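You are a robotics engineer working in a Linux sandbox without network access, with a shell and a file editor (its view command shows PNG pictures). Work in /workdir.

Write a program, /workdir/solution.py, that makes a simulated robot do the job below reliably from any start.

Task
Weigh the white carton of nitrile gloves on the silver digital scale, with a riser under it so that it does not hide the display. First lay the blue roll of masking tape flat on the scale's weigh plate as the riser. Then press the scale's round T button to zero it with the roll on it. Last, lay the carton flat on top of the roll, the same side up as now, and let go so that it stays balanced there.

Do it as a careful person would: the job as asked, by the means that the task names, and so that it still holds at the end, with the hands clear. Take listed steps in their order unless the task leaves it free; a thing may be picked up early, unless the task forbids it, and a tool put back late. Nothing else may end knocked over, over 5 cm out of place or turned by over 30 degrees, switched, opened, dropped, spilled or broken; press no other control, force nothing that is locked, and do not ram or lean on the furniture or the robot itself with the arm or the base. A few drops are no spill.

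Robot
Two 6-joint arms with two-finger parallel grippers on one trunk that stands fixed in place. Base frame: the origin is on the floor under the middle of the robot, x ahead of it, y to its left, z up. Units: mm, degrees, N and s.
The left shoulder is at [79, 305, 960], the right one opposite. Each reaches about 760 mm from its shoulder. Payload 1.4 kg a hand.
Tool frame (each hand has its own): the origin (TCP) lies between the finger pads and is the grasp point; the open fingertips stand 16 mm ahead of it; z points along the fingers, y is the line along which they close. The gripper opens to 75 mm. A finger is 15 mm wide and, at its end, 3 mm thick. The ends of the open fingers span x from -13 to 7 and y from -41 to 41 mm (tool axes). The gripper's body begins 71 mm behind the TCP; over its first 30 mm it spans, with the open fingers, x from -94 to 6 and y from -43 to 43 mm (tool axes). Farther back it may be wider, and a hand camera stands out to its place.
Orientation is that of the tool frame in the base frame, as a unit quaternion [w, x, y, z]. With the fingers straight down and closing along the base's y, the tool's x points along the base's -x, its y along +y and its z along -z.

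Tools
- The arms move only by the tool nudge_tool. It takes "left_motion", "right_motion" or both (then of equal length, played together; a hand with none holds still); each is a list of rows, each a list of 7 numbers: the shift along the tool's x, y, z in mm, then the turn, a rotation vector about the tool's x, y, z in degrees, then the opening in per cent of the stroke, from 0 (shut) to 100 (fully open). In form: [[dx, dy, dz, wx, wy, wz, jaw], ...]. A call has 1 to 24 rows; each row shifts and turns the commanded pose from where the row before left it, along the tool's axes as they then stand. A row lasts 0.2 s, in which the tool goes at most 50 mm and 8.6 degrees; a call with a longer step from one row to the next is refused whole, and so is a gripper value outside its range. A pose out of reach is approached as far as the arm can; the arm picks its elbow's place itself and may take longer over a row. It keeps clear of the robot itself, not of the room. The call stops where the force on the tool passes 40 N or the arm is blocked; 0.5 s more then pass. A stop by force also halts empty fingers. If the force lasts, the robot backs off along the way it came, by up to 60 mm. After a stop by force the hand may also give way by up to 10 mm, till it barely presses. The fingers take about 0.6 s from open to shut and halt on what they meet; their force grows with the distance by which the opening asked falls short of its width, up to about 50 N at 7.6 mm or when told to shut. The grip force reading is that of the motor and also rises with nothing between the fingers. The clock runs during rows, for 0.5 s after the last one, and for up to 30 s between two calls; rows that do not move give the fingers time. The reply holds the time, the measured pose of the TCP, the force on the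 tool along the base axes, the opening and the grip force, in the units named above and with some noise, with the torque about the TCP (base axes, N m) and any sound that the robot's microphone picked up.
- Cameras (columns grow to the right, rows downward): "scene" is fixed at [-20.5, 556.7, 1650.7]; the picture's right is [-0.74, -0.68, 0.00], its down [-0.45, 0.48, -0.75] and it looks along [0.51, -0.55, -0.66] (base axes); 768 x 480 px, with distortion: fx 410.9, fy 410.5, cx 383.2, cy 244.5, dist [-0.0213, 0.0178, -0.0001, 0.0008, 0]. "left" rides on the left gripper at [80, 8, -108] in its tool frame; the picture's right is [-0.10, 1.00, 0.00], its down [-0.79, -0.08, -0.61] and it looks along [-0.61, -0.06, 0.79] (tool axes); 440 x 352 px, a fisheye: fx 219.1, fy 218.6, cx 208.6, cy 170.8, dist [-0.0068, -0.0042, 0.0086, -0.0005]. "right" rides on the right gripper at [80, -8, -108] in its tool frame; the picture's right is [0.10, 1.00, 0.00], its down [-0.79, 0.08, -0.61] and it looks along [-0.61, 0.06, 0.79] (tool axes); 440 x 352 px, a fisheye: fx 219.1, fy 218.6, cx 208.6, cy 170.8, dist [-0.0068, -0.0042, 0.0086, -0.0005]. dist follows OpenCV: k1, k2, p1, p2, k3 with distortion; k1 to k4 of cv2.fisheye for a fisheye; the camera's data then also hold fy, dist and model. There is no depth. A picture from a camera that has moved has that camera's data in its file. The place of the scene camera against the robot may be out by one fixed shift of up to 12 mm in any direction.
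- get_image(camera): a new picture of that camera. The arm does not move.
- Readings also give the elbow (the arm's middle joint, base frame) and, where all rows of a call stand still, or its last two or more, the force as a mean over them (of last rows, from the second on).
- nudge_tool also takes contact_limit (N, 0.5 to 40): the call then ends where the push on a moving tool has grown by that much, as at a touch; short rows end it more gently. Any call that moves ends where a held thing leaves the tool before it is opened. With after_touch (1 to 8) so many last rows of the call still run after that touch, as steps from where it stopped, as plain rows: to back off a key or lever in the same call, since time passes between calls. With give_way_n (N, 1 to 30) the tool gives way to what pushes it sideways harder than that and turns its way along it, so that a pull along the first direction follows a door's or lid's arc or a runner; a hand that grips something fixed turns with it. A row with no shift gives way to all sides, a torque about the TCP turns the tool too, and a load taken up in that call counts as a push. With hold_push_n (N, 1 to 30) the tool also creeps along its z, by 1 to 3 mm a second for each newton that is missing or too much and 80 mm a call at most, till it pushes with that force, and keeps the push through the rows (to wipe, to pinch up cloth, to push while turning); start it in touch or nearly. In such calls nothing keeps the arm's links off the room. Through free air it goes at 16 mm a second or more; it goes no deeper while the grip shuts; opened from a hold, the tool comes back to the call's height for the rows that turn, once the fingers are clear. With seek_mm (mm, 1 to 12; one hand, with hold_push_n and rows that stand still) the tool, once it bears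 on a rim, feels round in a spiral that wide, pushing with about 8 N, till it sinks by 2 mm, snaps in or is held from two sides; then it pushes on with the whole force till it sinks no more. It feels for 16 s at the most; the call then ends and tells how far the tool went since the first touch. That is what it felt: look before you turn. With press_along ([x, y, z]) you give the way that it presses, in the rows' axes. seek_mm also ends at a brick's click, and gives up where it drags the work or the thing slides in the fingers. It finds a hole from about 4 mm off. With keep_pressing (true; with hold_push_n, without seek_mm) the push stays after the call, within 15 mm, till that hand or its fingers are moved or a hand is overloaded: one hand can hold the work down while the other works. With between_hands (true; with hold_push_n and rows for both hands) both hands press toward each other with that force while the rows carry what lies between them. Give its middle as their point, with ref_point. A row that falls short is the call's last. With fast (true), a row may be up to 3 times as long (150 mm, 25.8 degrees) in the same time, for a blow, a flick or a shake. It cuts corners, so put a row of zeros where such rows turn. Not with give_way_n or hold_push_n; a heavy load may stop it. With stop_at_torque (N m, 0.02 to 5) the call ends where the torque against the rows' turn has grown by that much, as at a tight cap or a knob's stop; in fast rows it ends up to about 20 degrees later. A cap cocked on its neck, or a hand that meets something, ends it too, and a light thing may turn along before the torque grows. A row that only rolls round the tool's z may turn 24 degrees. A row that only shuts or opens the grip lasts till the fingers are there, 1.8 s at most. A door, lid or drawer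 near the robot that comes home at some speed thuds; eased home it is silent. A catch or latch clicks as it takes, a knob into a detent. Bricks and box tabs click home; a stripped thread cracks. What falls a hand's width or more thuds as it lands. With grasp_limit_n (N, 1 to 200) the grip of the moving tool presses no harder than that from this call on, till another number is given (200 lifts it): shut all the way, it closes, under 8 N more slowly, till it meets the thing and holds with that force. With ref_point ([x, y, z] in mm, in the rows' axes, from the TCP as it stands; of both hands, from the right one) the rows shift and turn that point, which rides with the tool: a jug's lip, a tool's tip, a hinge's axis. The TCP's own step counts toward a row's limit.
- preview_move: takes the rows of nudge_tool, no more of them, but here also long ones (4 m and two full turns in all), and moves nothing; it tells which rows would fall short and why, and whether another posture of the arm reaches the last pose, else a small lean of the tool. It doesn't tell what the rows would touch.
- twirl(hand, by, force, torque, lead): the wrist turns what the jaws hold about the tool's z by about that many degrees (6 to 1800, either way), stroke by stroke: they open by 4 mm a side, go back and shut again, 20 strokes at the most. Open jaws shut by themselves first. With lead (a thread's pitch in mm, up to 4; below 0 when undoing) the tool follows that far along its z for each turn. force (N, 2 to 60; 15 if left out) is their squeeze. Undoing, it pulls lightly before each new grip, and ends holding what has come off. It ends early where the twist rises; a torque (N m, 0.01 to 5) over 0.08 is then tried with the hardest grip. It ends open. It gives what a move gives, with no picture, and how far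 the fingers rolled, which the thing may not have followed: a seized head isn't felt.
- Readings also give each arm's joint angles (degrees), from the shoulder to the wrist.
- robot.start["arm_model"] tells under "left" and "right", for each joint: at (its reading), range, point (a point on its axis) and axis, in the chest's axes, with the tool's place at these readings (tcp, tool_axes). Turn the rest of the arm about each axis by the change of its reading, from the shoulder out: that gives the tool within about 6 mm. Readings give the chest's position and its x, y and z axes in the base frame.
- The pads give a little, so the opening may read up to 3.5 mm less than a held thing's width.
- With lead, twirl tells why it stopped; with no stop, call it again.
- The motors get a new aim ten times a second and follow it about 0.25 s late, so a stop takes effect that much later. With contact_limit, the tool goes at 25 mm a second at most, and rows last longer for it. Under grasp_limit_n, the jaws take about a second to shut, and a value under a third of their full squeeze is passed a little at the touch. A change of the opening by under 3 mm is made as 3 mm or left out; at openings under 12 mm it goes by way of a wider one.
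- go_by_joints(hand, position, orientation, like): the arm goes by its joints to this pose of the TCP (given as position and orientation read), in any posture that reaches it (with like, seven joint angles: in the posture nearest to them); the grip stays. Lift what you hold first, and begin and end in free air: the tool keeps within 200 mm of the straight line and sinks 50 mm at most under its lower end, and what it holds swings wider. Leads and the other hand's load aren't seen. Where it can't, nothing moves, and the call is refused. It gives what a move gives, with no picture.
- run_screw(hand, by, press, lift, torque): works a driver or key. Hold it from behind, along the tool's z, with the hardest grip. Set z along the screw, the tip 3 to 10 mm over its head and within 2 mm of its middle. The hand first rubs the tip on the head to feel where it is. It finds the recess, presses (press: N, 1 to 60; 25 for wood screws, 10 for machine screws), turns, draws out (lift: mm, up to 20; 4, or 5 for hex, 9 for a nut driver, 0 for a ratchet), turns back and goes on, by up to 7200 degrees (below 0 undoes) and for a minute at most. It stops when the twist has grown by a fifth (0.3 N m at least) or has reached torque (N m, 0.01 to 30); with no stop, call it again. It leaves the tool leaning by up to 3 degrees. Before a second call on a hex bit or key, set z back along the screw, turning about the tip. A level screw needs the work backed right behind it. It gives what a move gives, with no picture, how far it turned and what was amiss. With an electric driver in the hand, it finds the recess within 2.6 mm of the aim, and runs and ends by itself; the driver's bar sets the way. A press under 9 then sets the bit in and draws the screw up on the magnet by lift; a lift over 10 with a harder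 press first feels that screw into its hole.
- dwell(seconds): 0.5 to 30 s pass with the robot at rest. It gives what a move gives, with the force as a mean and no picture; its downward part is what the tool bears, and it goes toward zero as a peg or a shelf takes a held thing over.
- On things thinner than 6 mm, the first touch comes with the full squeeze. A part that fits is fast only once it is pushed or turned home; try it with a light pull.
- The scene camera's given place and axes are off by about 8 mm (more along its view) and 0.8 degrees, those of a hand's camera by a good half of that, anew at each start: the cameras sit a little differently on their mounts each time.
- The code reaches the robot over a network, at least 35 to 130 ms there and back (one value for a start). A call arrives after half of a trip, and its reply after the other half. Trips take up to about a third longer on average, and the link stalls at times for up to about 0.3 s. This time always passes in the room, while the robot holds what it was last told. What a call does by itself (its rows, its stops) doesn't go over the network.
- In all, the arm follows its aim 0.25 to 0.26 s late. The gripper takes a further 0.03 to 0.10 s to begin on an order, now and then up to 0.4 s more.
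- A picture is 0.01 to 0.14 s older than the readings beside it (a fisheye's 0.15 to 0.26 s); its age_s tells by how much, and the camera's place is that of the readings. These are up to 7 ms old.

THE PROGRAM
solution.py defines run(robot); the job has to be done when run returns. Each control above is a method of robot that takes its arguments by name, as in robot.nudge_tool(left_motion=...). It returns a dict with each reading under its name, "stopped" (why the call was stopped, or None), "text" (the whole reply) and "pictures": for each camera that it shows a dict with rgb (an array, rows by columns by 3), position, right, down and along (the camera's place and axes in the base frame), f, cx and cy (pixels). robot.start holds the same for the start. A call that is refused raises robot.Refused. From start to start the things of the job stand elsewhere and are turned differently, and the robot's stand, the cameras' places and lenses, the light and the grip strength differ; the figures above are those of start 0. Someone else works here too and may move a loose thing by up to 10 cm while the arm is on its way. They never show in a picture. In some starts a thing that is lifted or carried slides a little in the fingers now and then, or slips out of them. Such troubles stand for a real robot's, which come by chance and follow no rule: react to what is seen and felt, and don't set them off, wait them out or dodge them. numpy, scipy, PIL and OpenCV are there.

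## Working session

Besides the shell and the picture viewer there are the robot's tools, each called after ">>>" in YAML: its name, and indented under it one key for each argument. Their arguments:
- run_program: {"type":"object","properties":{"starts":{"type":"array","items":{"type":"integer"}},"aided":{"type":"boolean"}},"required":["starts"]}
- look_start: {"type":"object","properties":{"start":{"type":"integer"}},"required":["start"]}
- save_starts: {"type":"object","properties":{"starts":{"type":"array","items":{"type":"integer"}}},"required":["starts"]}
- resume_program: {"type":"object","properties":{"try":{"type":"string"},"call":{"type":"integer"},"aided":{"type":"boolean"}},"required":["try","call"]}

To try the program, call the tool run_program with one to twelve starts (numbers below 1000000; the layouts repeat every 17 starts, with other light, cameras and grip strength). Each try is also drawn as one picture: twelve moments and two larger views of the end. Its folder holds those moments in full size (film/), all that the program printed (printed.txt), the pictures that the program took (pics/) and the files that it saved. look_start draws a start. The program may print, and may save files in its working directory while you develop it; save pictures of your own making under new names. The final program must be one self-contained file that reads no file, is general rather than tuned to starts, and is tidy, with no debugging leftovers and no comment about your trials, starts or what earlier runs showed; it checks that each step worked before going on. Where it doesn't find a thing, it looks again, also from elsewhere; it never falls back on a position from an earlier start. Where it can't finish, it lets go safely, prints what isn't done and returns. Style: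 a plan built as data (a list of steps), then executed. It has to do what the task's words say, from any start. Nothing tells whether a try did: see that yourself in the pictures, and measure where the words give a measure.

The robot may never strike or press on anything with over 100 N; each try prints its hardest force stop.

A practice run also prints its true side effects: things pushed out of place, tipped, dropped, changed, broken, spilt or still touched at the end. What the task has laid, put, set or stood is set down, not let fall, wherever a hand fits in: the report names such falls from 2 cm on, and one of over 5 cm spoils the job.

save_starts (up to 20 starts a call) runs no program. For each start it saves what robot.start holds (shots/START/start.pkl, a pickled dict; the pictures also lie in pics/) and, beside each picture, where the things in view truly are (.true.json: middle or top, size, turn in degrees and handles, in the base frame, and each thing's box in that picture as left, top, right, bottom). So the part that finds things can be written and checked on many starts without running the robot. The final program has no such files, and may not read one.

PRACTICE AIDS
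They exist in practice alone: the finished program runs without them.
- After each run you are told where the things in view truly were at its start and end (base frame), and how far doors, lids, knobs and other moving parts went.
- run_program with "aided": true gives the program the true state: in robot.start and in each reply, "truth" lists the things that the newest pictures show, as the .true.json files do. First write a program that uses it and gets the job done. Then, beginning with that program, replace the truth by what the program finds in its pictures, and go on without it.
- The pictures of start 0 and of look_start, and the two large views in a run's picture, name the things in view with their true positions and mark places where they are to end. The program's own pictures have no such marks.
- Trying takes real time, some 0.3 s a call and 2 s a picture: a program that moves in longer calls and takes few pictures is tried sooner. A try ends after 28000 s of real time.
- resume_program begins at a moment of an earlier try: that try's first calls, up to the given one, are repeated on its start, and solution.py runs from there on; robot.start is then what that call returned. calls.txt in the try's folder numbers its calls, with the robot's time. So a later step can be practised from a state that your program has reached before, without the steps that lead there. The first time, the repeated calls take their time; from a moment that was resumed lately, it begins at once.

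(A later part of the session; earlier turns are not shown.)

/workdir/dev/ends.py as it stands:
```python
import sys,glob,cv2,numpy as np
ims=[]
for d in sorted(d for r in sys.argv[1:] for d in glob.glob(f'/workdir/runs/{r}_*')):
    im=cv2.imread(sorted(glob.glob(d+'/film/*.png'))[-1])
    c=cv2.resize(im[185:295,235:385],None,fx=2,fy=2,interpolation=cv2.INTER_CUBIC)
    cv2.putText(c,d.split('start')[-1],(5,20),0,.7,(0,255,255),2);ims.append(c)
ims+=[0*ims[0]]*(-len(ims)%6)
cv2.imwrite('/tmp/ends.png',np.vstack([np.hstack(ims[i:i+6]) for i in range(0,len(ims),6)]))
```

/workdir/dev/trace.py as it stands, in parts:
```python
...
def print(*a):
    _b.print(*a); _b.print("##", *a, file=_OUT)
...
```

```bash
cd /workdir/dev; sed -i 's/im\[185:295,235:385\],None,fx=2,fy=2/im[125:305,215:425],None,fx=2,fy=2/; s/%6/%4/; s/i+6/i+4/; s/len(ims),6/len(ims),4/' ends.py; python3 ends.py 037
```

```text
(no output)
```

View /tmp/ends.png

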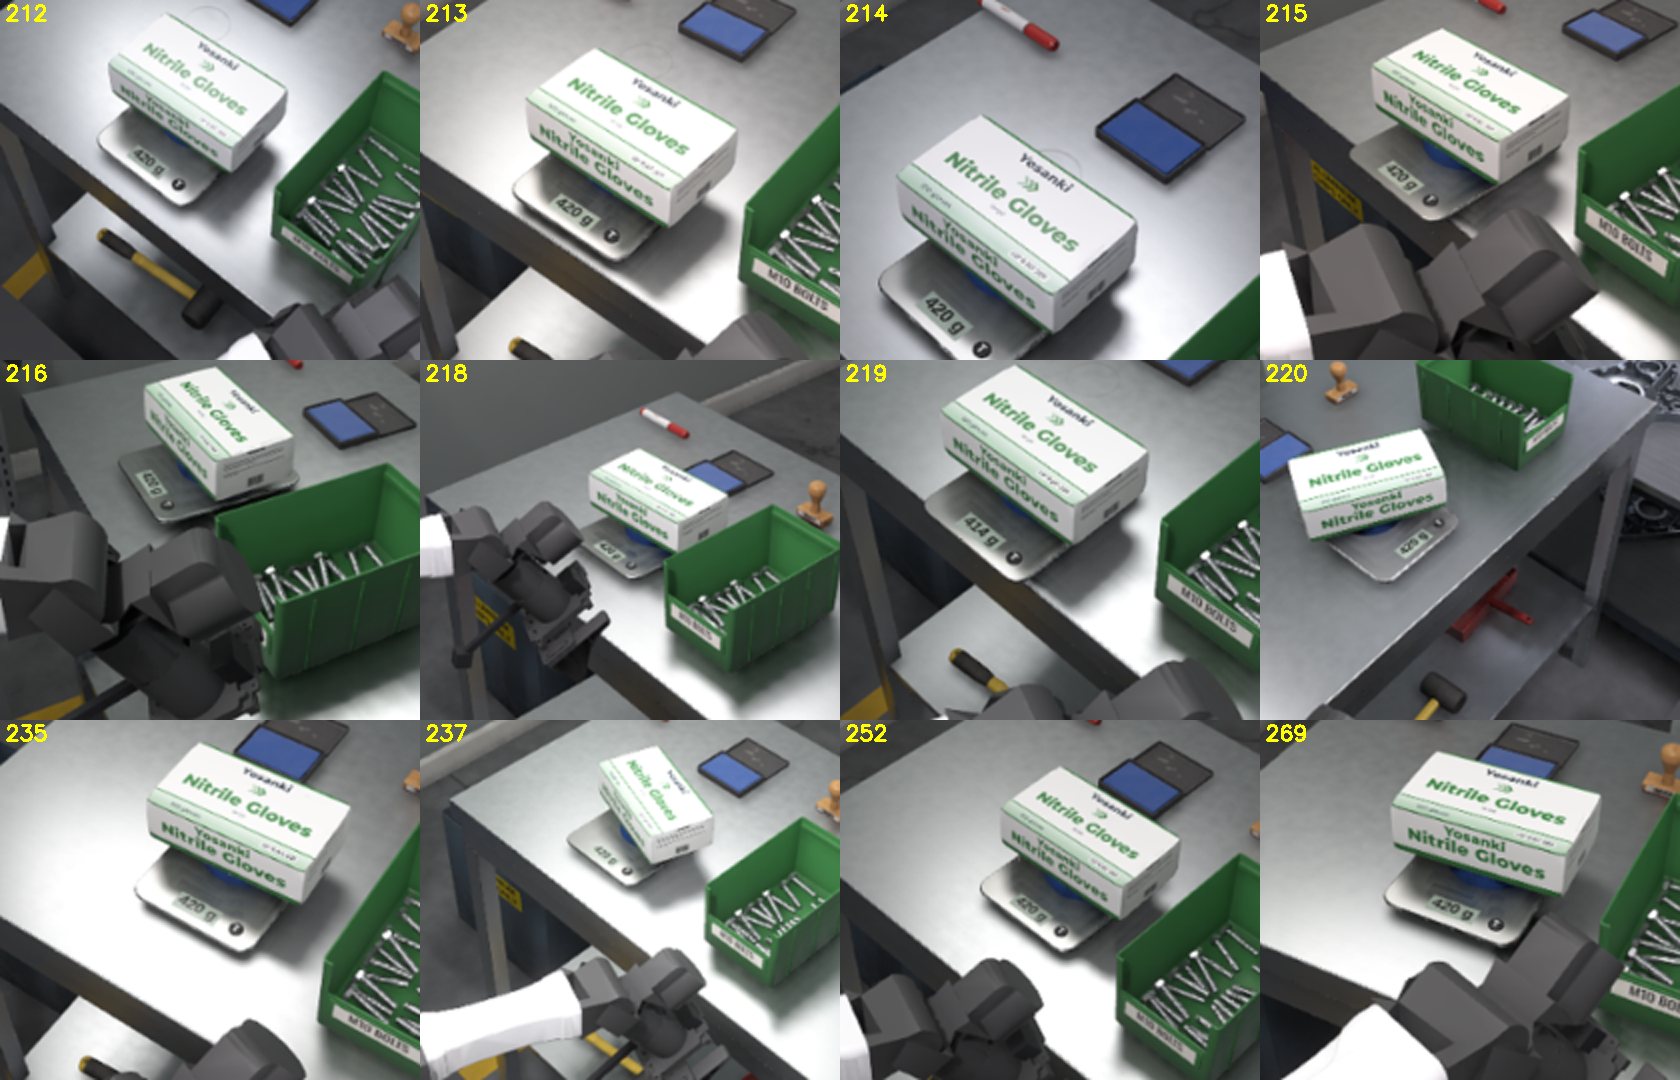

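```bash
cd /workdir/runs; python3 - <<'E'
import cv2,numpy as np,glob
for s in (214,252):
    print(s,' '.join(f.split('/')[-1][:-4] for f in sorted(glob.glob(f'037_start{s}/pics/*.png'))))
rows=[]
for s,h,first in ((214,'left',8),(252,'right',4)):
    fs=sorted(glob.glob(f'037_start{s}/pics/*_{h}.png'))[first:first+12];r=[]
    for f in fs:
        c=cv2.resize(cv2.imread(f)[::-1,::-1][90:340,50:400],None,fx=.85,fy=.85,interpolation=cv2.INTER_AREA);cv2.putText(c,f'{s} '+f.split('/')[-1][:3],(5,20),0,.6,(0,255,255),2);r.append(c)
    rows+=[np.hstack(r[:6]),np.hstack(r[6:])]
cv2.imwrite('/tmp/d.png',np.vstack(rows))
E
```

```text
214 000_left 000_right 000_scene 001_scene 004_left 006_right 010_left 013_left 017_left 020_left 022_left 025_left 028_left 031_left 033_left 043_left 047_left 049_left 061_right 063_right 072_left 074_left 077_left 080_left 083_left 085_left 088_left 090_left 102_left 106_left 109_left 113_left 120_left 122_left 123_scene 129_scene 130_left 132_scene 133_left 137_left 140_left 142_left 144_left 146_left 152_left 158_left 165_left 175_left
252 000_left 000_right 000_scene 001_scene 005_left 009_right 013_left 016_left 021_left 024_left 028_left 034_left 037_left 041_left 060_right 063_right 066_right 068_right 072_right 074_right 077_right 090_right 094_right 099_right 103_right 109_right 111_right 115_right 118_right 120_right 122_right 126_right 128_right 131_right 140_right 143_right 148_right 152_right 159_right 161_right 162_scene 167_scene 168_right 170_scene 171_right 175_right 177_right 179_right 182_right 184_right 189_right 195_right 202_right 212_right
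```

View /tmp/d.png

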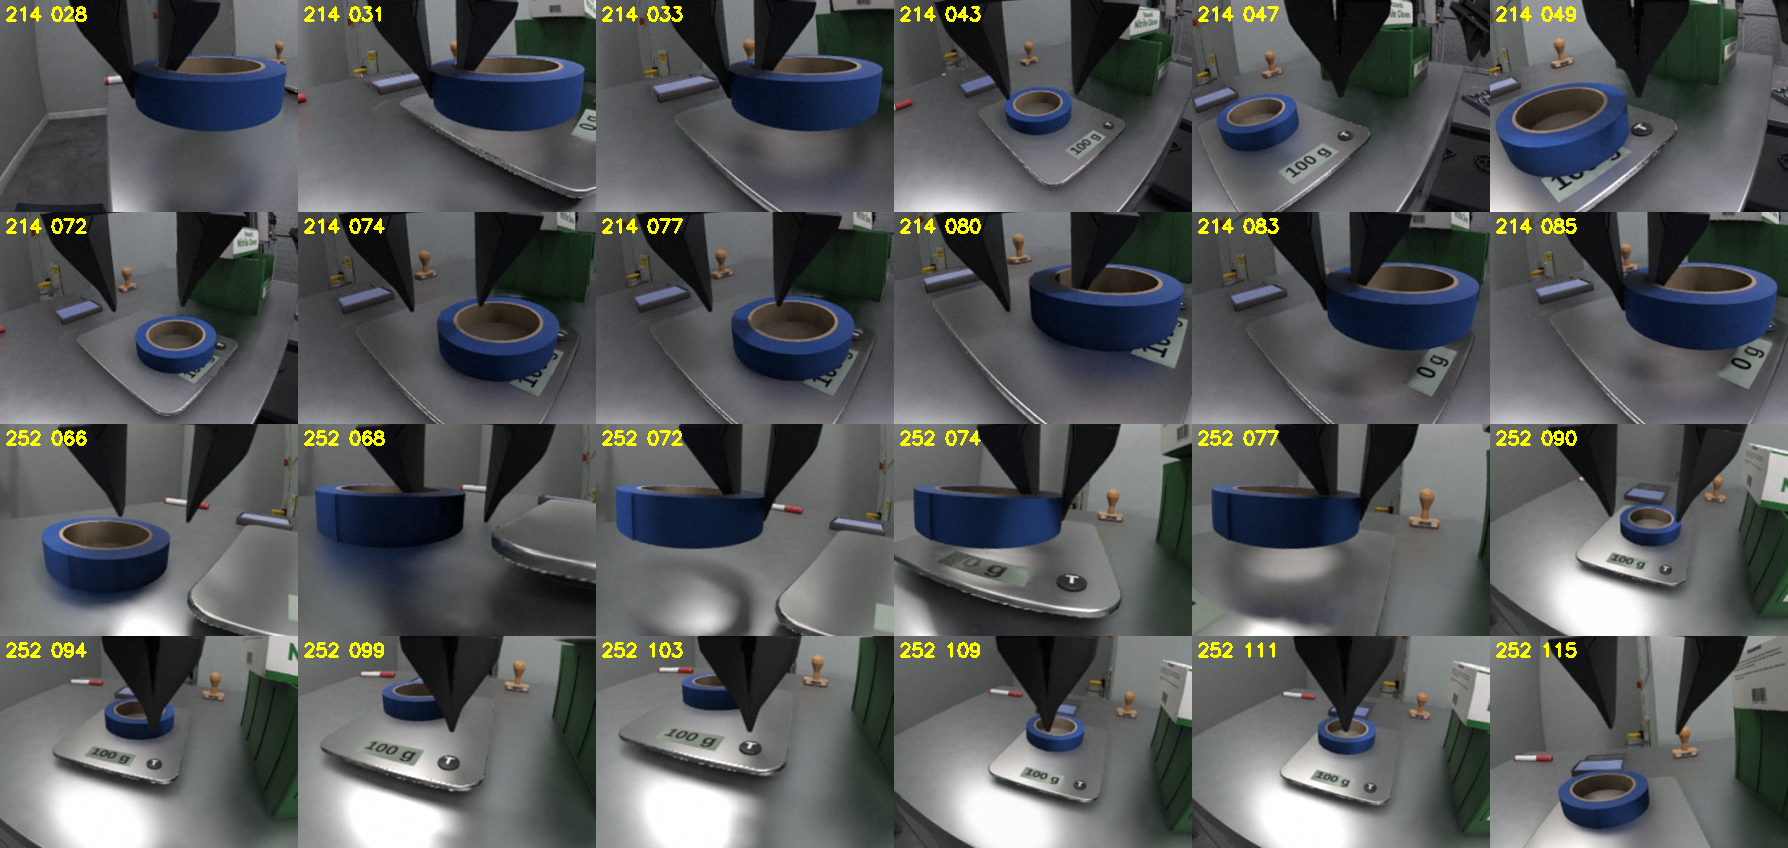

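>>> run_program:
  starts: [4001,5102,6203,7304,8405,9506,10607,11708,12809,13910,15011,16112]

```text
start 4001: the program ran to its end; ended at 163 s after 115 calls; force stops 0; side effects: none; picture: runs/038_start4001/film.png
truly, at the start (base frame, mm): masking tape middle [618.0, 379.0, 952.0], turned -141.0 degrees; digital scale pan top [599.0, 90.0, 958.0], turned -90.0 degrees; digital scale tare button middle [495.0, 35.0, 959.0], slid to -0.0 (shut 0.0, open 2.0); box of nitrile gloves middle [690.0, -170.0, 1098.0], turned -90.0 degrees; bolt middle [629.0, -203.0, 953.0], turned 95.0 degrees; digital scale middle [581.0, 90.0, 949.0], turned -90.0 degrees; bolt middle [637.0, -199.0, 961.0], turned 78.0 degrees; bolt middle [662.0, -202.0, 953.0], turned 66.0 degrees; bolt middle [672.0, -205.0, 958.0], turned 86.0 degrees; bolt middle [692.0, -203.0, 953.0], turned 86.0 degrees; bolt middle [706.0, -202.0, 953.0], turned 97.0 degrees; raw timing cover middle [328.0, -684.0, 735.0], turned -93.0 degrees; parts bin middle [690.0, -170.0, 1002.0], turned -90.0 degrees; bolt middle [721.0, -202.0, 953.0], turned 107.0 degrees; chip brush middle [80.0, -630.0, 759.0], turned -87.0 degrees
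truly, at the end (base frame, mm): masking tape middle [597.0, 96.0, 970.0], turned -175.0 degrees; digital scale pan top [599.0, 90.0, 958.0], turned -90.0 degrees; digital scale tare button middle [495.0, 35.0, 959.0], slid to -0.0 (shut 0.0, open 2.0); box of nitrile gloves middle [592.0, 97.0, 1016.0], turned -83.0 degrees; bolt middle [629.0, -203.0, 953.0], turned 95.0 degrees; bolt middle [637.0, -199.0, 961.0], turned 78.0 degrees; raw timing cover middle [328.0, -684.0, 735.0], turned -93.0 degrees; bolt middle [662.0, -202.0, 953.0], turned 66.0 degrees; chip brush middle [80.0, -630.0, 759.0], turned -87.0 degrees; bolt middle [672.0, -205.0, 958.0], turned 86.0 degrees; digital scale middle [581.0, 90.0, 949.0], turned -90.0 degrees; bolt middle [692.0, -203.0, 953.0], turned 86.0 degrees
truly, parts that move: digital scale tare button slides from 0 (shut) to 2 (open) mm: -0 at the start, -0 to 1.3 on the way, -0 at the end
Done: the carton lies on the roll on the zeroed scale.

start 5102: the program ran to its end; ended at 162 s after 106 calls; force stops 0; side effects: none; picture: runs/038_start5102/film.png
truly, at the start (base frame, mm): masking tape middle [572.0, 141.0, 952.0], turned -157.0 degrees; digital scale pan top [588.0, -40.0, 958.0], turned -90.0 degrees; digital scale tare button middle [484.0, -95.0, 959.0], slid to -0.0 (shut 0.0, open 2.0); box of nitrile gloves middle [590.0, -270.0, 1098.0], turned -90.0 degrees; bolt middle [516.0, -241.0, 960.0], turned -96.0 degrees; bolt middle [528.0, -237.0, 953.0], turned -94.0 degrees; bolt middle [538.0, -238.0, 960.0], turned -97.0 degrees; bolt middle [560.0, -237.0, 953.0], turned -70.0 degrees; bolt middle [575.0, -236.0, 956.0], turned -89.0 degrees; parts bin middle [590.0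, -270.0, 1002.0], turned -90.0 degrees; bolt middle [589.0, -237.0, 953.0], turned -105.0 degrees; bolt middle [599.0, -239.0, 959.0], turned -112.0 degrees; bolt middle [622.0, -237.0, 953.0], turned -86.0 degrees; digital scale middle [570.0, -40.0, 949.0], turned -90.0 degrees; raw timing cover middle [228.0, -784.0, 735.0], turned -93.0 degrees
truly, at the end (base frame, mm): masking tape middle [589.0, -42.0, 970.0], turned -164.0 degrees; digital scale pan top [588.0, -40.0, 958.0], turned -90.0 degrees; digital scale tare button middle [484.0, -95.0, 959.0], slid to -0.0 (shut 0.0, open 2.0); box of nitrile gloves middle [585.0, -43.0, 1016.0], turned -85.0 degrees; bolt middle [515.0, -241.0, 959.0], turned -96.0 degrees; bolt middle [528.0, -237.0, 953.0], turned -95.0 degrees; bolt middle [538.0, -238.0, 960.0], turned -97.0 degrees; bolt middle [560.0, -237.0, 953.0], turned -70.0 degrees; parts bin middle [590.0, -270.0, 1002.0], turned -90.0 degrees; bolt middle [575.0, -237.0, 956.0], turned -89.0 degrees; bolt middle [589.0, -237.0, 953.0], turned -104.0 degrees; bolt middle [599.0, -239.0, 959.0], turned -111.0 degrees; bolt middle [622.0, -237.0, 953.0], turned -86.0 degrees; bolt middle [647.0, -238.0, 953.0], turned -110.0 degrees; bolt middle [678.0, -237.0, 953.0], turned -94.0 degrees
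truly, parts that move: digital scale tare button slides from 0 (shut) to 2 (open) mm: -0 at the start, -0 to 2 on the way, -0 at the end
Done: the carton lies on the roll on the zeroed scale.

start 6203: the program ran to its end; ended at 175 s after 114 calls; force stops 0; side effects: none; picture: runs/038_start6203/film.png
truly, at the start (base frame, mm): masking tape middle [506.0, 216.0, 952.0], turned -128.0 degrees; digital scale pan top [551.0, -10.0, 958.0], turned -90.0 degrees; digital scale tare button middle [447.0, -65.0, 959.0], slid to -0.0 (shut 0.0, open 2.0); box of nitrile gloves middle [640.0, -270.0, 1098.0], turned -90.0 degrees; bolt middle [566.0, -241.0, 960.0], turned -96.0 degrees; bolt middle [578.0, -237.0, 953.0], turned -94.0 degrees; bolt middle [588.0, -238.0, 960.0], turned -97.0 degrees; bolt middle [610.0, -237.0, 953.0], turned -70.0 degrees; bolt middle [625.0, -236.0, 956.0], turned -89.0 degrees; bolt middle [639.0, -237.0, 953.0], turned -105.0 degrees; parts bin middle [640.0, -270.0, 1002.0], turned -90.0 degrees; bolt middle [649.0, -239.0, 959.0], turned -112.0 degrees; digital scale middle [533.0, -10.0, 949.0], turned -90.0 degrees; bolt middle [672.0, -237.0, 953.0], turned -86.0 degrees; bolt middle [697.0, -238.0, 953.0], turned -110.0 degrees
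truly, at the end (base frame, mm): masking tape middle [550.0, -11.0, 970.0], turned -148.0 degrees; digital scale pan top [551.0, -10.0, 958.0], turned -90.0 degrees; digital scale tare button middle [447.0, -65.0, 959.0], slid to -0.0 (shut 0.0, open 2.0); box of nitrile gloves middle [542.0, -10.0, 1016.0], turned -90.0 degrees; bolt middle [565.0, -241.0, 959.0], turned -96.0 degrees; bolt middle [578.0, -237.0, 953.0], turned -94.0 degrees; bolt middle [588.0, -238.0, 960.0], turned -97.0 degrees; bolt middle [610.0, -237.0, 953.0], turned -70.0 degrees; parts bin middle [640.0, -270.0, 1002.0], turned -90.0 degrees; bolt middle [625.0, -236.0, 956.0], turned -89.0 degrees; bolt middle [639.0, -237.0, 953.0], turned -105.0 degrees; bolt middle [649.0, -239.0, 959.0], turned -112.0 degrees; bolt middle [672.0, -237.0, 953.0], turned -86.0 degrees; bolt middle [697.0, -238.0, 953.0], turned -110.0 degrees
truly, parts that move: digital scale tare button slides from 0 (shut) to 2 (open) mm: -0 at the start, -0 to 2 on the way, -0 at the end
Done: the carton lies on the roll on the zeroed scale.

start 7304: the program ran to its end; ended at 167 s after 110 calls; force stops 0; side effects: none; picture: runs/038_start7304/film.png
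truly, at the start (base frame, mm): masking tape middle [577.0, 254.0, 952.0], turned -157.0 degrees; digital scale pan top [588.0, -10.0, 958.0], turned -90.0 degrees; digital scale tare button middle [484.0, -65.0, 959.0], slid to -0.0 (shut 0.0, open 2.0); box of nitrile gloves middle [690.0, -270.0, 1098.0], turned -90.0 degrees; bolt middle [616.0, -303.0, 958.0], turned 82.0 degrees; bolt middle [616.0, -241.0, 960.0], turned -96.0 degrees; bolt middle [628.0, -237.0, 953.0], turned -94.0 degrees; bolt middle [637.0, -299.0, 961.0], turned 78.0 degrees; bolt middle [638.0, -238.0, 960.0], turned -97.0 degrees; bolt middle [660.0, -237.0, 953.0], turned -70.0 degrees; bolt middle [672.0, -305.0, 958.0], turned 86.0 degrees; bolt middle [675.0, -236.0, 956.0], turned -89.0 degrees; bolt middle [692.0, -303.0, 953.0], turned 86.0 degrees; bolt middle [689.0, -237.0, 953.0], turned -105.0 degrees; digital scale middle [570.0, -10.0, 949.0], turned -90.0 degrees; parts bin middle [690.0, -270.0, 1002.0], turned -90.0 degrees
truly, at the end (base frame, mm): masking tape middle [591.0, -15.0, 970.0], turned 167.0 degrees; digital scale pan top [588.0, -10.0, 958.0], turned -90.0 degrees; digital scale tare button middle [484.0, -65.0, 959.0], slid to -0.0 (shut 0.0, open 2.0); box of nitrile gloves middle [597.0, -17.0, 1016.0], turned -90.0 degrees; bolt middle [616.0, -303.0, 958.0], turned 82.0 degrees; bolt middle [637.0, -299.0, 961.0], turned 78.0 degrees; bolt middle [615.0, -241.0, 959.0], turned -96.0 degrees; bolt middle [628.0, -237.0, 953.0], turned -94.0 degrees; bolt middle [638.0, -238.0, 960.0], turned -97.0 degrees; bolt middle [672.0, -305.0, 958.0], turned 86.0 degrees; bolt middle [660.0, -237.0, 953.0], turned -70.0 degrees; bolt middle [692.0,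 -303.0, 953.0], turned 86.0 degrees; bolt middle [675.0, -236.0, 956.0], turned -89.0 degrees; parts bin middle [690.0, -270.0, 1002.0], turned -90.0 degrees; bolt middle [689.0, -237.0, 953.0], turned -105.0 degrees; bolt middle [699.0, -239.0, 959.0], turned -112.0 degrees
truly, parts that move: digital scale tare button slides from 0 (shut) to 2 (open) mm: -0 at the start, -0 to 1.4 on the way, -0 at the end
Done: the carton lies on the roll on the zeroed scale.

start 8405: the program ran to its end; ended at 235 s after 171 calls; force stops 0; side effects: none; picture: runs/038_start8405/film.png
truly, at the start (base frame, mm): masking tape middle [590.0, 191.0, 952.0], turned 9.0 degrees; digital scale pan top [526.0, -10.0, 958.0], turned -90.0 degrees; digital scale tare button middle [422.0, -65.0, 959.0], slid to -0.0 (shut 0.0, open 2.0); box of nitrile gloves middle [590.0, -270.0, 1098.0], turned -90.0 degrees; bolt middle [516.0, -303.0, 958.0], turned 82.0 degrees; bolt middle [529.0, -303.0, 953.0], turned 95.0 degrees; bolt middle [537.0, -299.0, 961.0], turned 78.0 degrees; bolt middle [562.0, -302.0, 953.0], turned 66.0 degrees; bolt middle [572.0, -305.0, 958.0], turned 86.0 degrees; bolt middle [592.0, -303.0, 953.0], turned 86.0 degrees; parts bin middle [590.0, -270.0, 1002.0], turned -90.0 degrees; digital scale middle [508.0, -10.0, 949.0], turned -90.0 degrees
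truly, at the end (base frame, mm): masking tape middle [526.0, -4.0, 970.0], turned -13.0 degrees; digital scale pan top [526.0, -10.0, 958.0], turned -90.0 degrees; digital scale tare button middle [422.0, -65.0, 959.0], slid to -0.0 (shut 0.0, open 2.0); box of nitrile gloves middle [523.0, -4.0, 1016.0], turned -92.0 degrees; bolt middle [516.0, -303.0, 958.0], turned 82.0 degrees; bolt middle [529.0, -303.0, 953.0], turned 95.0 degrees; bolt middle [537.0, -299.0, 961.0], turned 78.0 degrees; bolt middle [562.0, -302.0, 953.0], turned 66.0 degrees; bolt middle [572.0, -305.0, 958.0], turned 86.0 degrees; bolt middle [592.0, -303.0, 953.0], turned 86.0 degrees; parts bin middle [590.0, -270.0, 1002.0], turned -90.0 degrees; bolt middle [606.0, -302.0, 953.0], turned 97.0 degrees; bolt middle [621.0, -302.0, 953.0], turned 107.0 degrees; bolt middle [654.0, -303.0, 953.0], turned 79.0 degrees; bolt middle [678.0, -303.0, 953.0], turned 94.0 degrees; digital scale middle [508.0, -10.0, 949.0], turned -90.0 degrees
truly, parts that move: digital scale tare button slides from 0 (shut) to 2 (open) mm: -0 at the start, -0 to 1.5 on the way, -0 at the end
While trying to lay the roll on the weigh plate: the left arm was stopped (stopped in row 10 (left hand): the held thing left the tool; the commanded pose is now the measured one).
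This has not worked yet: lay the roll on the weigh plate.
While trying to zero the scale with its T button: the roll has shifted.
This has not worked yet: zero the scale with its T button.
Done: the carton lies on the roll on the zeroed scale.

start 9506: the program ran to its end; ended at 145 s after 106 calls; force stops 0; side effects: none; picture: runs/038_start9506/film.png
truly, at the start (base frame, mm): masking tape middle [506.0, 324.0, 952.0], turned -45.0 degrees; digital scale pan top [588.0, 131.0, 958.0], turned -90.0 degrees; digital scale tare button middle [484.0, 76.0, 959.0], slid to -0.0 (shut 0.0, open 2.0); box of nitrile gloves middle [590.0, -170.0, 1098.0], turned -90.0 degrees; bolt middle [516.0, -141.0, 960.0], turned -96.0 degrees; bolt middle [528.0, -137.0, 953.0], turned -94.0 degrees; bolt middle [538.0, -138.0, 960.0], turned -97.0 degrees; raw timing cover middle [228.0, -684.0, 735.0], turned -93.0 degrees; bolt middle [560.0, -137.0, 953.0], turned -70.0 degrees; digital scale middle [570.0, 131.0, 949.0], turned -90.0 degrees; parts bin middle [590.0, -170.0, 1002.0], turned -90.0 degrees; bolt middle [575.0, -136.0, 956.0], turned -89.0 degrees; bolt middle [589.0, -137.0, 953.0], turned -105.0 degrees; bolt middle [599.0, -139.0, 959.0], turned -112.0 degrees
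truly, at the end (base frame, mm): masking tape middle [587.0, 131.0, 970.0], turned -63.0 degrees; digital scale pan top [588.0, 131.0, 958.0], turned -90.0 degrees; digital scale tare button middle [484.0, 76.0, 959.0], slid to -0.0 (shut 0.0, open 2.0); box of nitrile gloves middle [588.0, 128.0, 1016.0], turned -90.0 degrees; bolt middle [515.0, -141.0, 959.0], turned -96.0 degrees; bolt middle [528.0, -137.0, 953.0], turned -94.0 degrees; bolt middle [538.0, -138.0, 960.0], turned -97.0 degrees; parts bin middle [590.0, -170.0, 1002.0], turned -90.0 degrees; bolt middle [560.0, -137.0, 953.0], turned -70.0 degrees; digital scale middle [570.0, 131.0, 949.0], turned -90.0 degrees; bolt middle [575.0, -136.0, 956.0], turned -89.0 degrees; bolt middle [589.0, -137.0, 953.0], turned -105.0 degrees; bolt middle [599.0, -139.0, 959.0], turned -112.0 degrees; bolt middle [622.0, -137.0, 953.0], turned -86.0 degrees; raw timing cover middle [228.0, -684.0, 735.0], turned -93.0 degrees; bolt middle [647.0, -138.0, 953.0], turned -110.0 degrees
truly, parts that move: digital scale tare button slides from 0 (shut) to 2 (open) mm: -0 at the start, -0 to 1.8 on the way, -0 at the end
Done: the carton lies on the roll on the zeroed scale.

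start 10607: the program ran to its end; ended at 174 s after 114 calls; force stops 0; side effects: none; picture: runs/038_start10607/film.png
truly, at the start (base frame, mm): masking tape middle [573.0, 248.0, 952.0], turned -7.0 degrees; digital scale pan top [688.0, 42.0, 958.0], turned -90.0 degrees; digital scale tare button middle [584.0, -13.0, 959.0], slid to -0.0 (shut 0.0, open 2.0); box of nitrile gloves middle [690.0, -270.0, 1098.0], turned -90.0 degrees; bolt middle [616.0, -303.0, 958.0], turned 82.0 degrees; bolt middle [629.0, -303.0, 953.0], turned 95.0 degrees; bolt middle [637.0, -299.0, 961.0], turned 78.0 degrees; bolt middle [662.0, -302.0, 953.0], turned 66.0 degrees; bolt middle [672.0, -305.0, 958.0], turned 86.0 degrees; bolt middle [692.0, -303.0, 953.0], turned 86.0 degrees; parts bin middle [690.0, -270.0, 1002.0], turned -90.0 degrees
truly, at the end (base frame, mm): masking tape middle [686.0, 45.0, 970.0], turned -12.0 degrees; digital scale pan top [688.0, 42.0, 958.0], turned -90.0 degrees; digital scale tare button middle [584.0, -13.0, 959.0], slid to -0.0 (shut 0.0, open 2.0); box of nitrile gloves middle [689.0, 43.0, 1016.0], turned -102.0 degrees; bolt middle [616.0, -303.0, 958.0], turned 82.0 degrees; bolt middle [629.0, -303.0, 953.0], turned 95.0 degrees; bolt middle [637.0, -299.0, 961.0], turned 78.0 degrees; bolt middle [662.0, -302.0, 953.0], turned 66.0 degrees; bolt middle [672.0, -305.0, 958.0], turned 86.0 degrees; bolt middle [692.0, -303.0, 953.0], turned 86.0 degrees; parts bin middle [690.0, -270.0, 1002.0], turned -90.0 degrees; bolt middle [706.0, -302.0, 953.0], turned 97.0 degrees; bolt middle [721.0, -302.0, 953.0], turned 107.0 degrees
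truly, parts that move: digital scale tare button slides from 0 (shut) to 2 (open) mm: -0 at the start, -0 to 2 on the way, -0 at the end
Done: the carton lies on the roll on the zeroed scale.

start 11708: the program ran to its end; ended at 150 s after 106 calls; force stops 0; side effects: none; picture: runs/038_start11708/film.png
truly, at the start (base frame, mm): masking tape middle [582.0, 263.0, 952.0], turned -57.0 degrees; digital scale pan top [538.0, 72.0, 958.0], turned -90.0 degrees; digital scale tare button middle [434.0, 17.0, 959.0], slid to -0.0 (shut 0.0, open 2.0); box of nitrile gloves middle [540.0, -220.0, 1098.0], turned -90.0 degrees; digital scale middle [520.0, 72.0, 949.0], turned -90.0 degrees; bolt middle [488.0, -188.0, 960.0], turned -97.0 degrees; parts bin middle [540.0, -220.0, 1002.0], turned -90.0 degrees; bolt middle [525.0, -186.0, 956.0], turned -89.0 degrees; raw timing cover middle [178.0, -734.0, 735.0], turned -93.0 degrees; bolt middle [539.0, -187.0, 953.0], turned -105.0 degrees; bolt middle [549.0, -189.0, 959.0], turned -112.0 degrees; bolt middle [572.0, -187.0, 953.0], turned -86.0 degrees
truly, at the end (base frame, mm): masking tape middle [541.0, 75.0, 970.0], turned -80.0 degrees; digital scale pan top [538.0, 72.0, 958.0], turned -90.0 degrees; digital scale tare button middle [434.0, 17.0, 959.0], slid to -0.0 (shut 0.0, open 2.0); box of nitrile gloves middle [541.0, 75.0, 1016.0], turned -86.0 degrees; bolt middle [465.0, -191.0, 959.0], turned -96.0 degrees; bolt middle [488.0, -188.0, 960.0], turned -97.0 degrees; parts bin middle [540.0, -220.0, 1002.0], turned -90.0 degrees; bolt middle [525.0, -186.0, 956.0], turned -89.0 degrees; bolt middle [539.0, -187.0, 953.0], turned -105.0 degrees; bolt middle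 [549.0, -189.0, 959.0], turned -112.0 degrees; bolt middle [597.0, -188.0, 953.0], turned -110.0 degrees; digital scale middle [520.0, 72.0, 949.0], turned -90.0 degrees; bolt middle [628.0, -187.0, 953.0], turned -94.0 degrees
truly, parts that move: digital scale tare button slides from 0 (shut) to 2 (open) mm: -0 at the start, -0 to 2 on the way, -0 at the end
Done: the carton lies on the roll on the zeroed scale.

start 12809: the program ran to its end; ended at 149 s after 107 calls; force stops 0; side effects: none; picture: runs/038_start12809/film.png
truly, at the start (base frame, mm): masking tape middle [569.0, 210.0, 952.0], turned 63.0 degrees; digital scale pan top [503.0, -10.0, 958.0], turned -90.0 degrees; digital scale tare button middle [399.0, -65.0, 959.0], slid to -0.0 (shut 0.0, open 2.0); box of nitrile gloves middle [540.0, -270.0, 1098.0], turned -90.0 degrees; bolt middle [466.0, -241.0, 960.0], turned -96.0 degrees; bolt middle [478.0, -237.0, 953.0], turned -94.0 degrees; bolt middle [488.0, -238.0, 960.0], turned -97.0 degrees; bolt middle [556.0, -302.0, 953.0], turned 97.0 degrees; bolt middle [510.0, -237.0, 953.0], turned -70.0 degrees; parts bin middle [540.0, -270.0, 1002.0], turned -90.0 degrees; bolt middle [525.0, -236.0, 956.0], turned -89.0 degrees; digital scale middle [485.0, -10.0, 949.0], turned -90.0 degrees; bolt middle [539.0, -237.0, 953.0], turned -105.0 degrees; bolt middle [549.0, -239.0, 959.0], turned -112.0 degrees
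truly, at the end (base frame, mm): masking tape middle [503.0, -12.0, 970.0], turned 38.0 degrees; digital scale pan top [503.0, -10.0, 958.0], turned -90.0 degrees; digital scale tare button middle [399.0, -65.0, 959.0], slid to -0.0 (shut 0.0, open 2.0); box of nitrile gloves middle [502.0, -9.0, 1016.0], turned -89.0 degrees; bolt middle [465.0, -241.0, 959.0], turned -96.0 degrees; bolt middle [488.0, -238.0, 960.0], turned -97.0 degrees; bolt middle [542.0, -303.0, 953.0], turned 86.0 degrees; bolt middle [510.0, -237.0, 953.0], turned -70.0 degrees; parts bin middle [540.0, -270.0, 1002.0], turned -90.0 degrees; bolt middle [556.0, -302.0, 953.0], turned 97.0 degrees; bolt middle [525.0, -236.0, 956.0], turned -89.0 degrees; bolt middle [571.0, -302.0, 953.0], turned 107.0 degrees; bolt middle [539.0, -237.0, 953.0], turned -105.0 degrees; bolt middle [549.0, -239.0, 959.0], turned -111.0 degrees; bolt middle [604.0, -303.0, 953.0], turned 79.0 degrees; bolt middle [572.0, -237.0, 953.0], turned -86.0 degrees
truly, parts that move: digital scale tare button slides from 0 (shut) to 2 (open) mm: -0 at the start, -0 to 2 on the way, -0 at the end
Done: the carton lies on the roll on the zeroed scale.

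start 13910: the program ran to its end; ended at 151 s after 101 calls; force stops 0; side effects: none; picture: runs/038_start13910/film.png
truly, at the start (base frame, mm): masking tape middle [608.0, 220.0, 952.0], turned 80.0 degrees; digital scale pan top [538.0, -18.0, 958.0], turned -90.0 degrees; digital scale tare button middle [434.0, -73.0, 959.0], slid to -0.0 (shut 0.0, open 2.0); box of nitrile gloves middle [540.0, -320.0, 1098.0], turned -90.0 degrees; bolt middle [487.0, -349.0, 961.0], turned 78.0 degrees; bolt middle [522.0, -355.0, 958.0], turned 86.0 degrees; bolt middle [542.0, -353.0, 953.0], turned 86.0 degrees; bolt middle [510.0, -287.0, 953.0], turned -70.0 degrees; parts bin middle [540.0, -320.0, 1002.0], turned -90.0 degrees; bolt middle [525.0, -286.0, 956.0], turned -89.0 degrees; bolt middle [539.0, -287.0, 953.0], turned -105.0 degrees; bolt middle [549.0, -289.0, 959.0], turned -112.0 degrees; digital scale middle [520.0, -18.0, 949.0], turned -90.0 degrees
truly, at the end (base frame, mm): masking tape middle [535.0, -18.0, 970.0], turned 56.0 degrees; digital scale pan top [538.0, -18.0, 958.0], turned -90.0 degrees; digital scale tare button middle [434.0, -73.0, 959.0], slid to -0.0 (shut 0.0, open 2.0); box of nitrile gloves middle [534.0, -17.0, 1016.0], turned -90.0 degrees; bolt middle [466.0, -353.0, 958.0], turned 82.0 degrees; bolt middle [487.0, -349.0, 961.0], turned 78.0 degrees; bolt middle [465.0, -291.0, 959.0], turned -96.0 degrees; bolt middle [478.0, -287.0, 953.0], turned -94.0 degrees; bolt middle [488.0, -288.0, 960.0], turned -97.0 degrees; bolt middle [522.0, -355.0, 958.0], turned 86.0 degrees; bolt middle [510.0, -287.0, 953.0], turned -70.0 degrees; bolt middle [542.0, -353.0, 953.0], turned 86.0 degrees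; parts bin middle [540.0, -320.0, 1002.0], turned -90.0 degrees; bolt middle [525.0, -286.0, 956.0], turned -89.0 degrees; bolt middle [556.0, -352.0, 953.0], turned 97.0 degrees; bolt middle [539.0, -287.0, 953.0], turned -105.0 degrees
truly, parts that move: digital scale tare button slides from 0 (shut) to 2 (open) mm: -0 at the start, -0 to 2 on the way, -0 at the end
Done: the carton lies on the roll on the zeroed scale.

start 15011: the program ran to its end; ended at 154 s after 108 calls; force stops 0; side effects: none; picture: runs/038_start15011/film.png
truly, at the start (base frame, mm): masking tape middle [620.0, 244.0, 952.0], turned 101.0 degrees; digital scale pan top [588.0, 70.0, 958.0], turned -90.0 degrees; digital scale tare button middle [484.0, 15.0, 959.0], slid to -0.0 (shut 0.0, open 2.0); box of nitrile gloves middle [590.0, -220.0, 1098.0], turned -90.0 degrees; bolt middle [502.0, -253.0, 953.0], turned 75.0 degrees; bolt middle [516.0, -253.0, 958.0], turned 82.0 degrees; bolt middle [529.0, -253.0, 953.0], turned 95.0 degrees; bolt middle [537.0, -249.0, 961.0], turned 78.0 degrees; bolt middle [497.0, -188.0, 953.0], turned -109.0 degrees; bolt middle [562.0, -252.0, 953.0], turned 66.0 degrees; bolt middle [516.0, -191.0, 960.0], turned -96.0 degrees; bolt middle [572.0, -255.0, 958.0], turned 86.0 degrees; bolt middle [528.0, -187.0, 953.0], turned -94.0 degrees; bolt middle [538.0, -188.0, 960.0], turned -97.0 degrees; bolt middle [592.0, -253.0, 953.0], turned 86.0 degrees; bolt middle [560.0, -187.0, 953.0], turned -70.0 degrees
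truly, at the end (base frame, mm): masking tape middle [588.0, 70.0, 970.0], turned 68.0 degrees; digital scale pan top [588.0, 70.0, 958.0], turned -90.0 degrees; digital scale tare button middle [484.0, 15.0, 959.0], slid to -0.0 (shut 0.0, open 2.0); box of nitrile gloves middle [587.0, 68.0, 1016.0], turned -89.0 degrees; bolt middle [502.0, -253.0, 953.0], turned 75.0 degrees; bolt middle [516.0, -253.0, 958.0], turned 82.0 degrees; bolt middle [529.0, -253.0, 953.0], turned 95.0 degrees; bolt middle [537.0, -249.0, 961.0], turned 78.0 degrees; bolt middle [497.0, -188.0, 953.0], turned -109.0 degrees; bolt middle [562.0, -252.0, 953.0], turned 66.0 degrees; bolt middle [515.0, -191.0, 959.0], turned -96.0 degrees; bolt middle [572.0, -255.0, 958.0], turned 86.0 degrees; bolt middle [528.0, -187.0, 953.0], turned -94.0 degrees; bolt middle [538.0, -188.0, 960.0], turned -97.0 degrees; bolt middle [592.0, -253.0, 953.0], turned 86.0 degrees; bolt middle [560.0, -187.0, 953.0], turned -70.0 degrees
truly, parts that move: digital scale tare button slides from 0 (shut) to 2 (open) mm: -0 at the start, -0 to 2 on the way, -0 at the end
Done: the carton lies on the roll on the zeroed scale.

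start 16112: the program ran to its end; ended at 152 s after 109 calls; force stops 0; side effects: none; picture: runs/038_start16112/film.png
truly, at the start (base frame, mm): masking tape middle [595.0, 299.0, 952.0], turned -57.0 degrees; digital scale pan top [610.0, 90.0, 958.0], turned -90.0 degrees; digital scale tare button middle [506.0, 35.0, 959.0], slid to -0.0 (shut 0.0, open 2.0); box of nitrile gloves middle [690.0, -170.0, 1098.0], turned -90.0 degrees; bolt middle [616.0, -141.0, 960.0], turned -96.0 degrees; digital scale middle [592.0, 90.0, 949.0], turned -90.0 degrees; bolt middle [628.0, -137.0, 953.0], turned -94.0 degrees; bolt middle [638.0, -138.0, 960.0], turned -97.0 degrees; bolt middle [660.0, -137.0, 953.0], turned -70.0 degrees; bolt middle [675.0, -136.0, 956.0], turned -89.0 degrees; raw timing cover middle [328.0, -684.0, 735.0], turned -93.0 degrees; parts bin middle [690.0, -170.0, 1002.0], turned -90.0 degrees; bolt middle [689.0, -137.0, 953.0], turned -105.0 degrees; bolt middle [699.0, -139.0, 959.0], turned -112.0 degrees
truly, at the end (base frame, mm): masking tape middle [609.0, 89.0, 970.0], turned -78.0 degrees; digital scale pan top [610.0, 90.0, 958.0], turned -90.0 degrees; digital scale tare button middle [506.0, 35.0, 959.0], slid to -0.0 (shut 0.0, open 2.0); box of nitrile gloves middle [608.0, 88.0, 1016.0], turned -89.0 degrees; raw timing cover middle [328.0, -684.0, 735.0], turned -93.0 degrees; bolt middle [615.0, -141.0, 959.0], turned -96.0 degrees; digital scale middle [592.0, 90.0, 949.0], turned -90.0 degrees; bolt middle [628.0, -137.0, 953.0], turned -94.0 degrees; bolt middle [638.0, -138.0, 960.0], turned -97.0 degrees; bolt middle [660.0, -137.0, 953.0], turned -70.0 degrees
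truly, parts that move: digital scale tare button slides from 0 (shut) to 2 (open) mm: -0 at the start, -0 to 1.6 on the way, -0 at the end
Done: the carton lies on the roll on the zeroed scale.
```

```bash
cd /workdir/dev; cmp /workdir/solution.py /workdir/solution_final_b.py && echo same; python3 ends.py 038; ls -la /tmp/ends.png
```

```text
same
-rw-r--r-- 1 agent agent 2178787 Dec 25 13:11 /tmp/ends.png
```

View /tmp/ends.png

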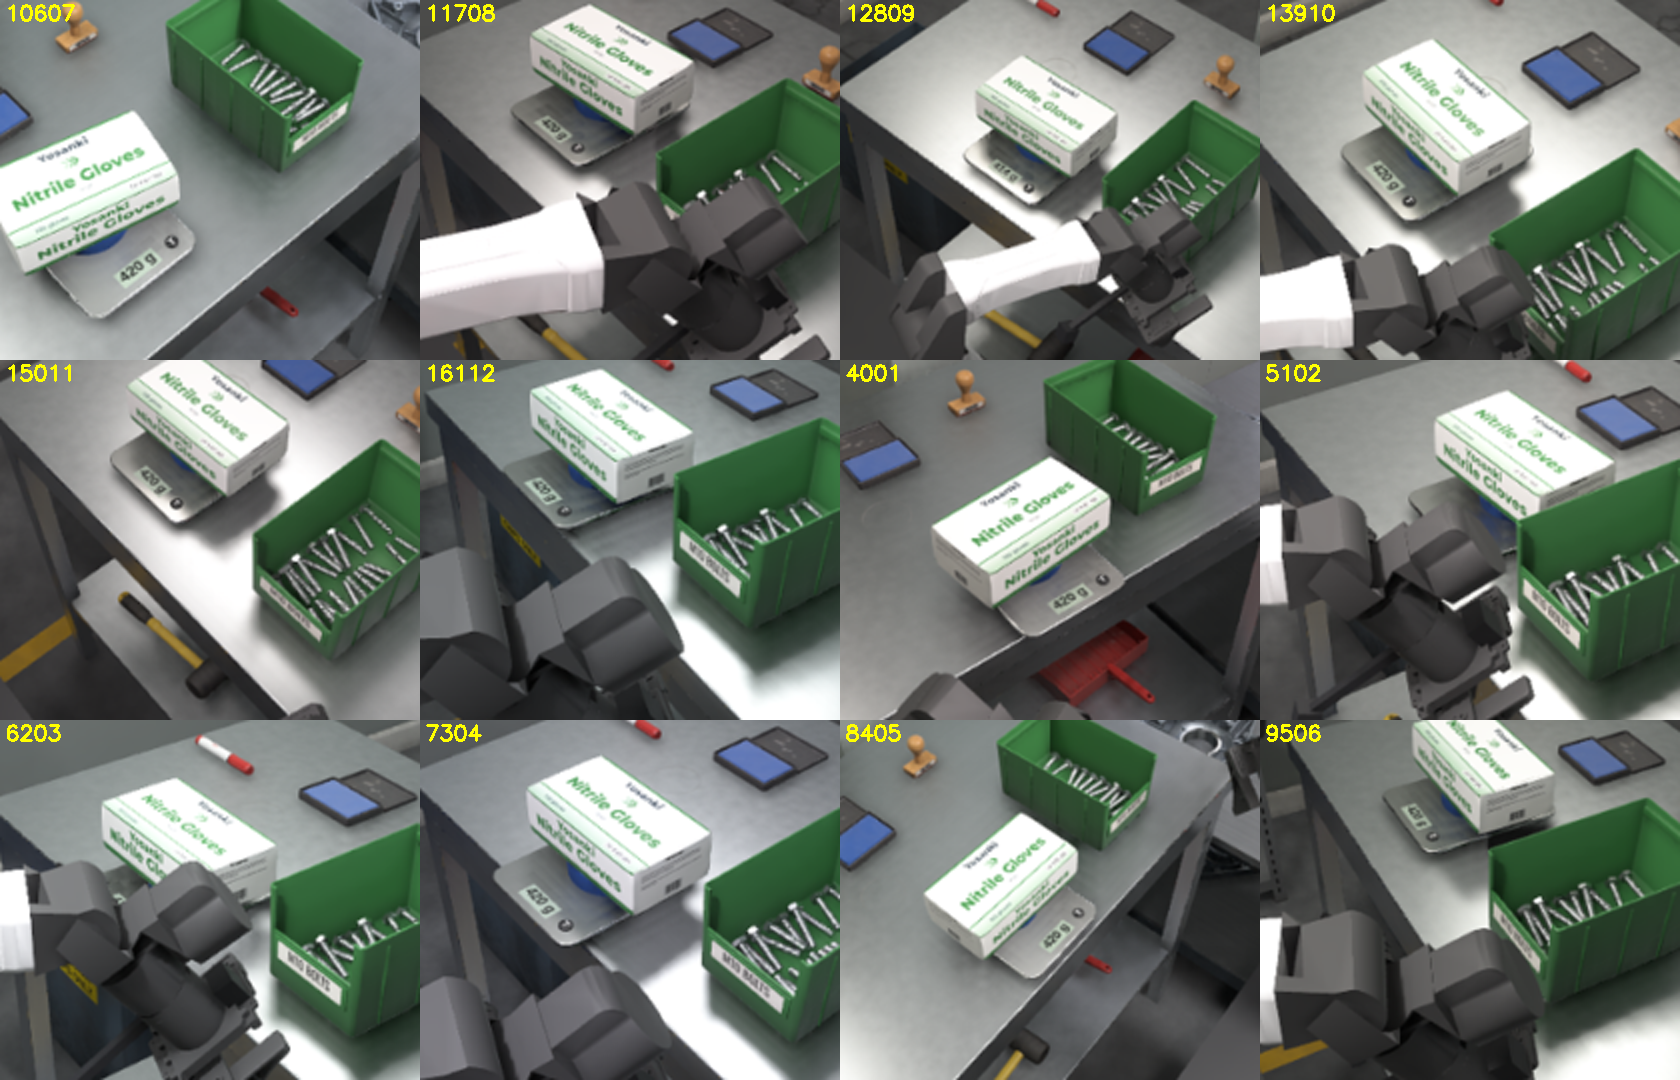

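```bash
cd /workdir/dev; cat ends.py; ls /workdir; ls /workdir/tries 2>/dev/null | tail -30
```

```text
import sys,glob,cv2,numpy as np
ims=[]
for d in sorted(d for r in sys.argv[1:] for d in glob.glob(f'/workdir/runs/{r}_*')):
    im=cv2.imread(sorted(glob.glob(d+'/film/*.png'))[-1])
    c=cv2.resize(im[125:305,215:425],None,fx=2,fy=2,interpolation=cv2.INTER_CUBIC)
    cv2.putText(c,d.split('start')[-1],(5,20),0,.7,(0,255,255),2);ims.append(c)
ims+=[0*ims[0]]*(-len(ims)%4)
cv2.imwrite('/tmp/ends.png',np.vstack([np.hstack(ims[i:i+4]) for i in range(0,len(ims),4)]))
__pycache__
dev
dev_bak_1100
dev_bak_1140
dev_bak_1235
pics
runs
shots
solution.py
solution_028.py
solution_final_a.py
solution_final_b.py
start0
```

```bash
cd /workdir/runs; for s in 5102 6203 12809; do d=$(ls -d 038_*start$s); echo $d; ls $d; ls $d/pics | grep png | tail -5; tail -5 $d/printed.txt; done
```

```text
038_start5102
calls.txt
film
film.png
pics
printed.txt
solution.py
094_right.png
100_right.png
105_right.png
112_right.png
123_right.png
Done: the carton lies on the roll on the zeroed scale.
038_start6203
calls.txt
film
film.png
pics
printed.txt
solution.py
102_left.png
107_left.png
114_left.png
121_left.png
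131_left.png
Done: the carton lies on the roll on the zeroed scale.
038_start12809
calls.txt
film
film.png
pics
printed.txt
solution.py
095_left.png
100_left.png
106_left.png
113_left.png
124_left.png
Done: the carton lies on the roll on the zeroed scale.
```

```bash
cd /workdir/runs; python3 - <<'E'
import glob,cv2,numpy as np
rows=[]
for s in (5102,6203,12809):
    d=f'038_start{s}'
    fs=sorted(glob.glob(d+'/pics/*.png'))
    print(s,[f.split('/')[-1] for f in fs[-6:]], sorted(f.split('/')[-1] for f in glob.glob(d+'/film/*.png')))
    im=cv2.resize(cv2.imread(fs[-1]),(660,528),interpolation=cv2.INTER_CUBIC)
    cv2.putText(im,str(s),(5,20),0,.7,(0,255,255),2)
    rows.append(im)
cv2.imwrite('/tmp/last3.png',np.hstack(rows))
E
```

```text
5102 ['092_right.png', '094_right.png', '100_right.png', '105_right.png', '112_right.png', '123_right.png'] ['00_0s.png', '01_6s.png', '02_23s.png', '03_36s.png', '04_56s.png', '05_69s.png', '06_88s.png', '07_96s.png', '08_109s.png', '09_122s.png', '10_144s.png', '11_162s.png']
6203 ['099_left.png', '102_left.png', '107_left.png', '114_left.png', '121_left.png', '131_left.png'] ['00_0s.png', '01_11s.png', '02_21s.png', '03_37s.png', '04_55s.png', '05_68s.png', '06_88s.png', '07_96s.png', '08_112s.png', '09_131s.png', '10_147s.png', '11_175s.png']
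12809 ['092_left.png', '095_left.png', '100_left.png', '106_left.png', '113_left.png', '124_left.png'] ['00_0s.png', '01_6s.png', '02_23s.png', '03_37s.png', '04_49s.png', '05_67s.png', '06_74s.png', '07_88s.png', '08_100s.png', '09_113s.png', '10_137s.png', '11_149s.png']
```

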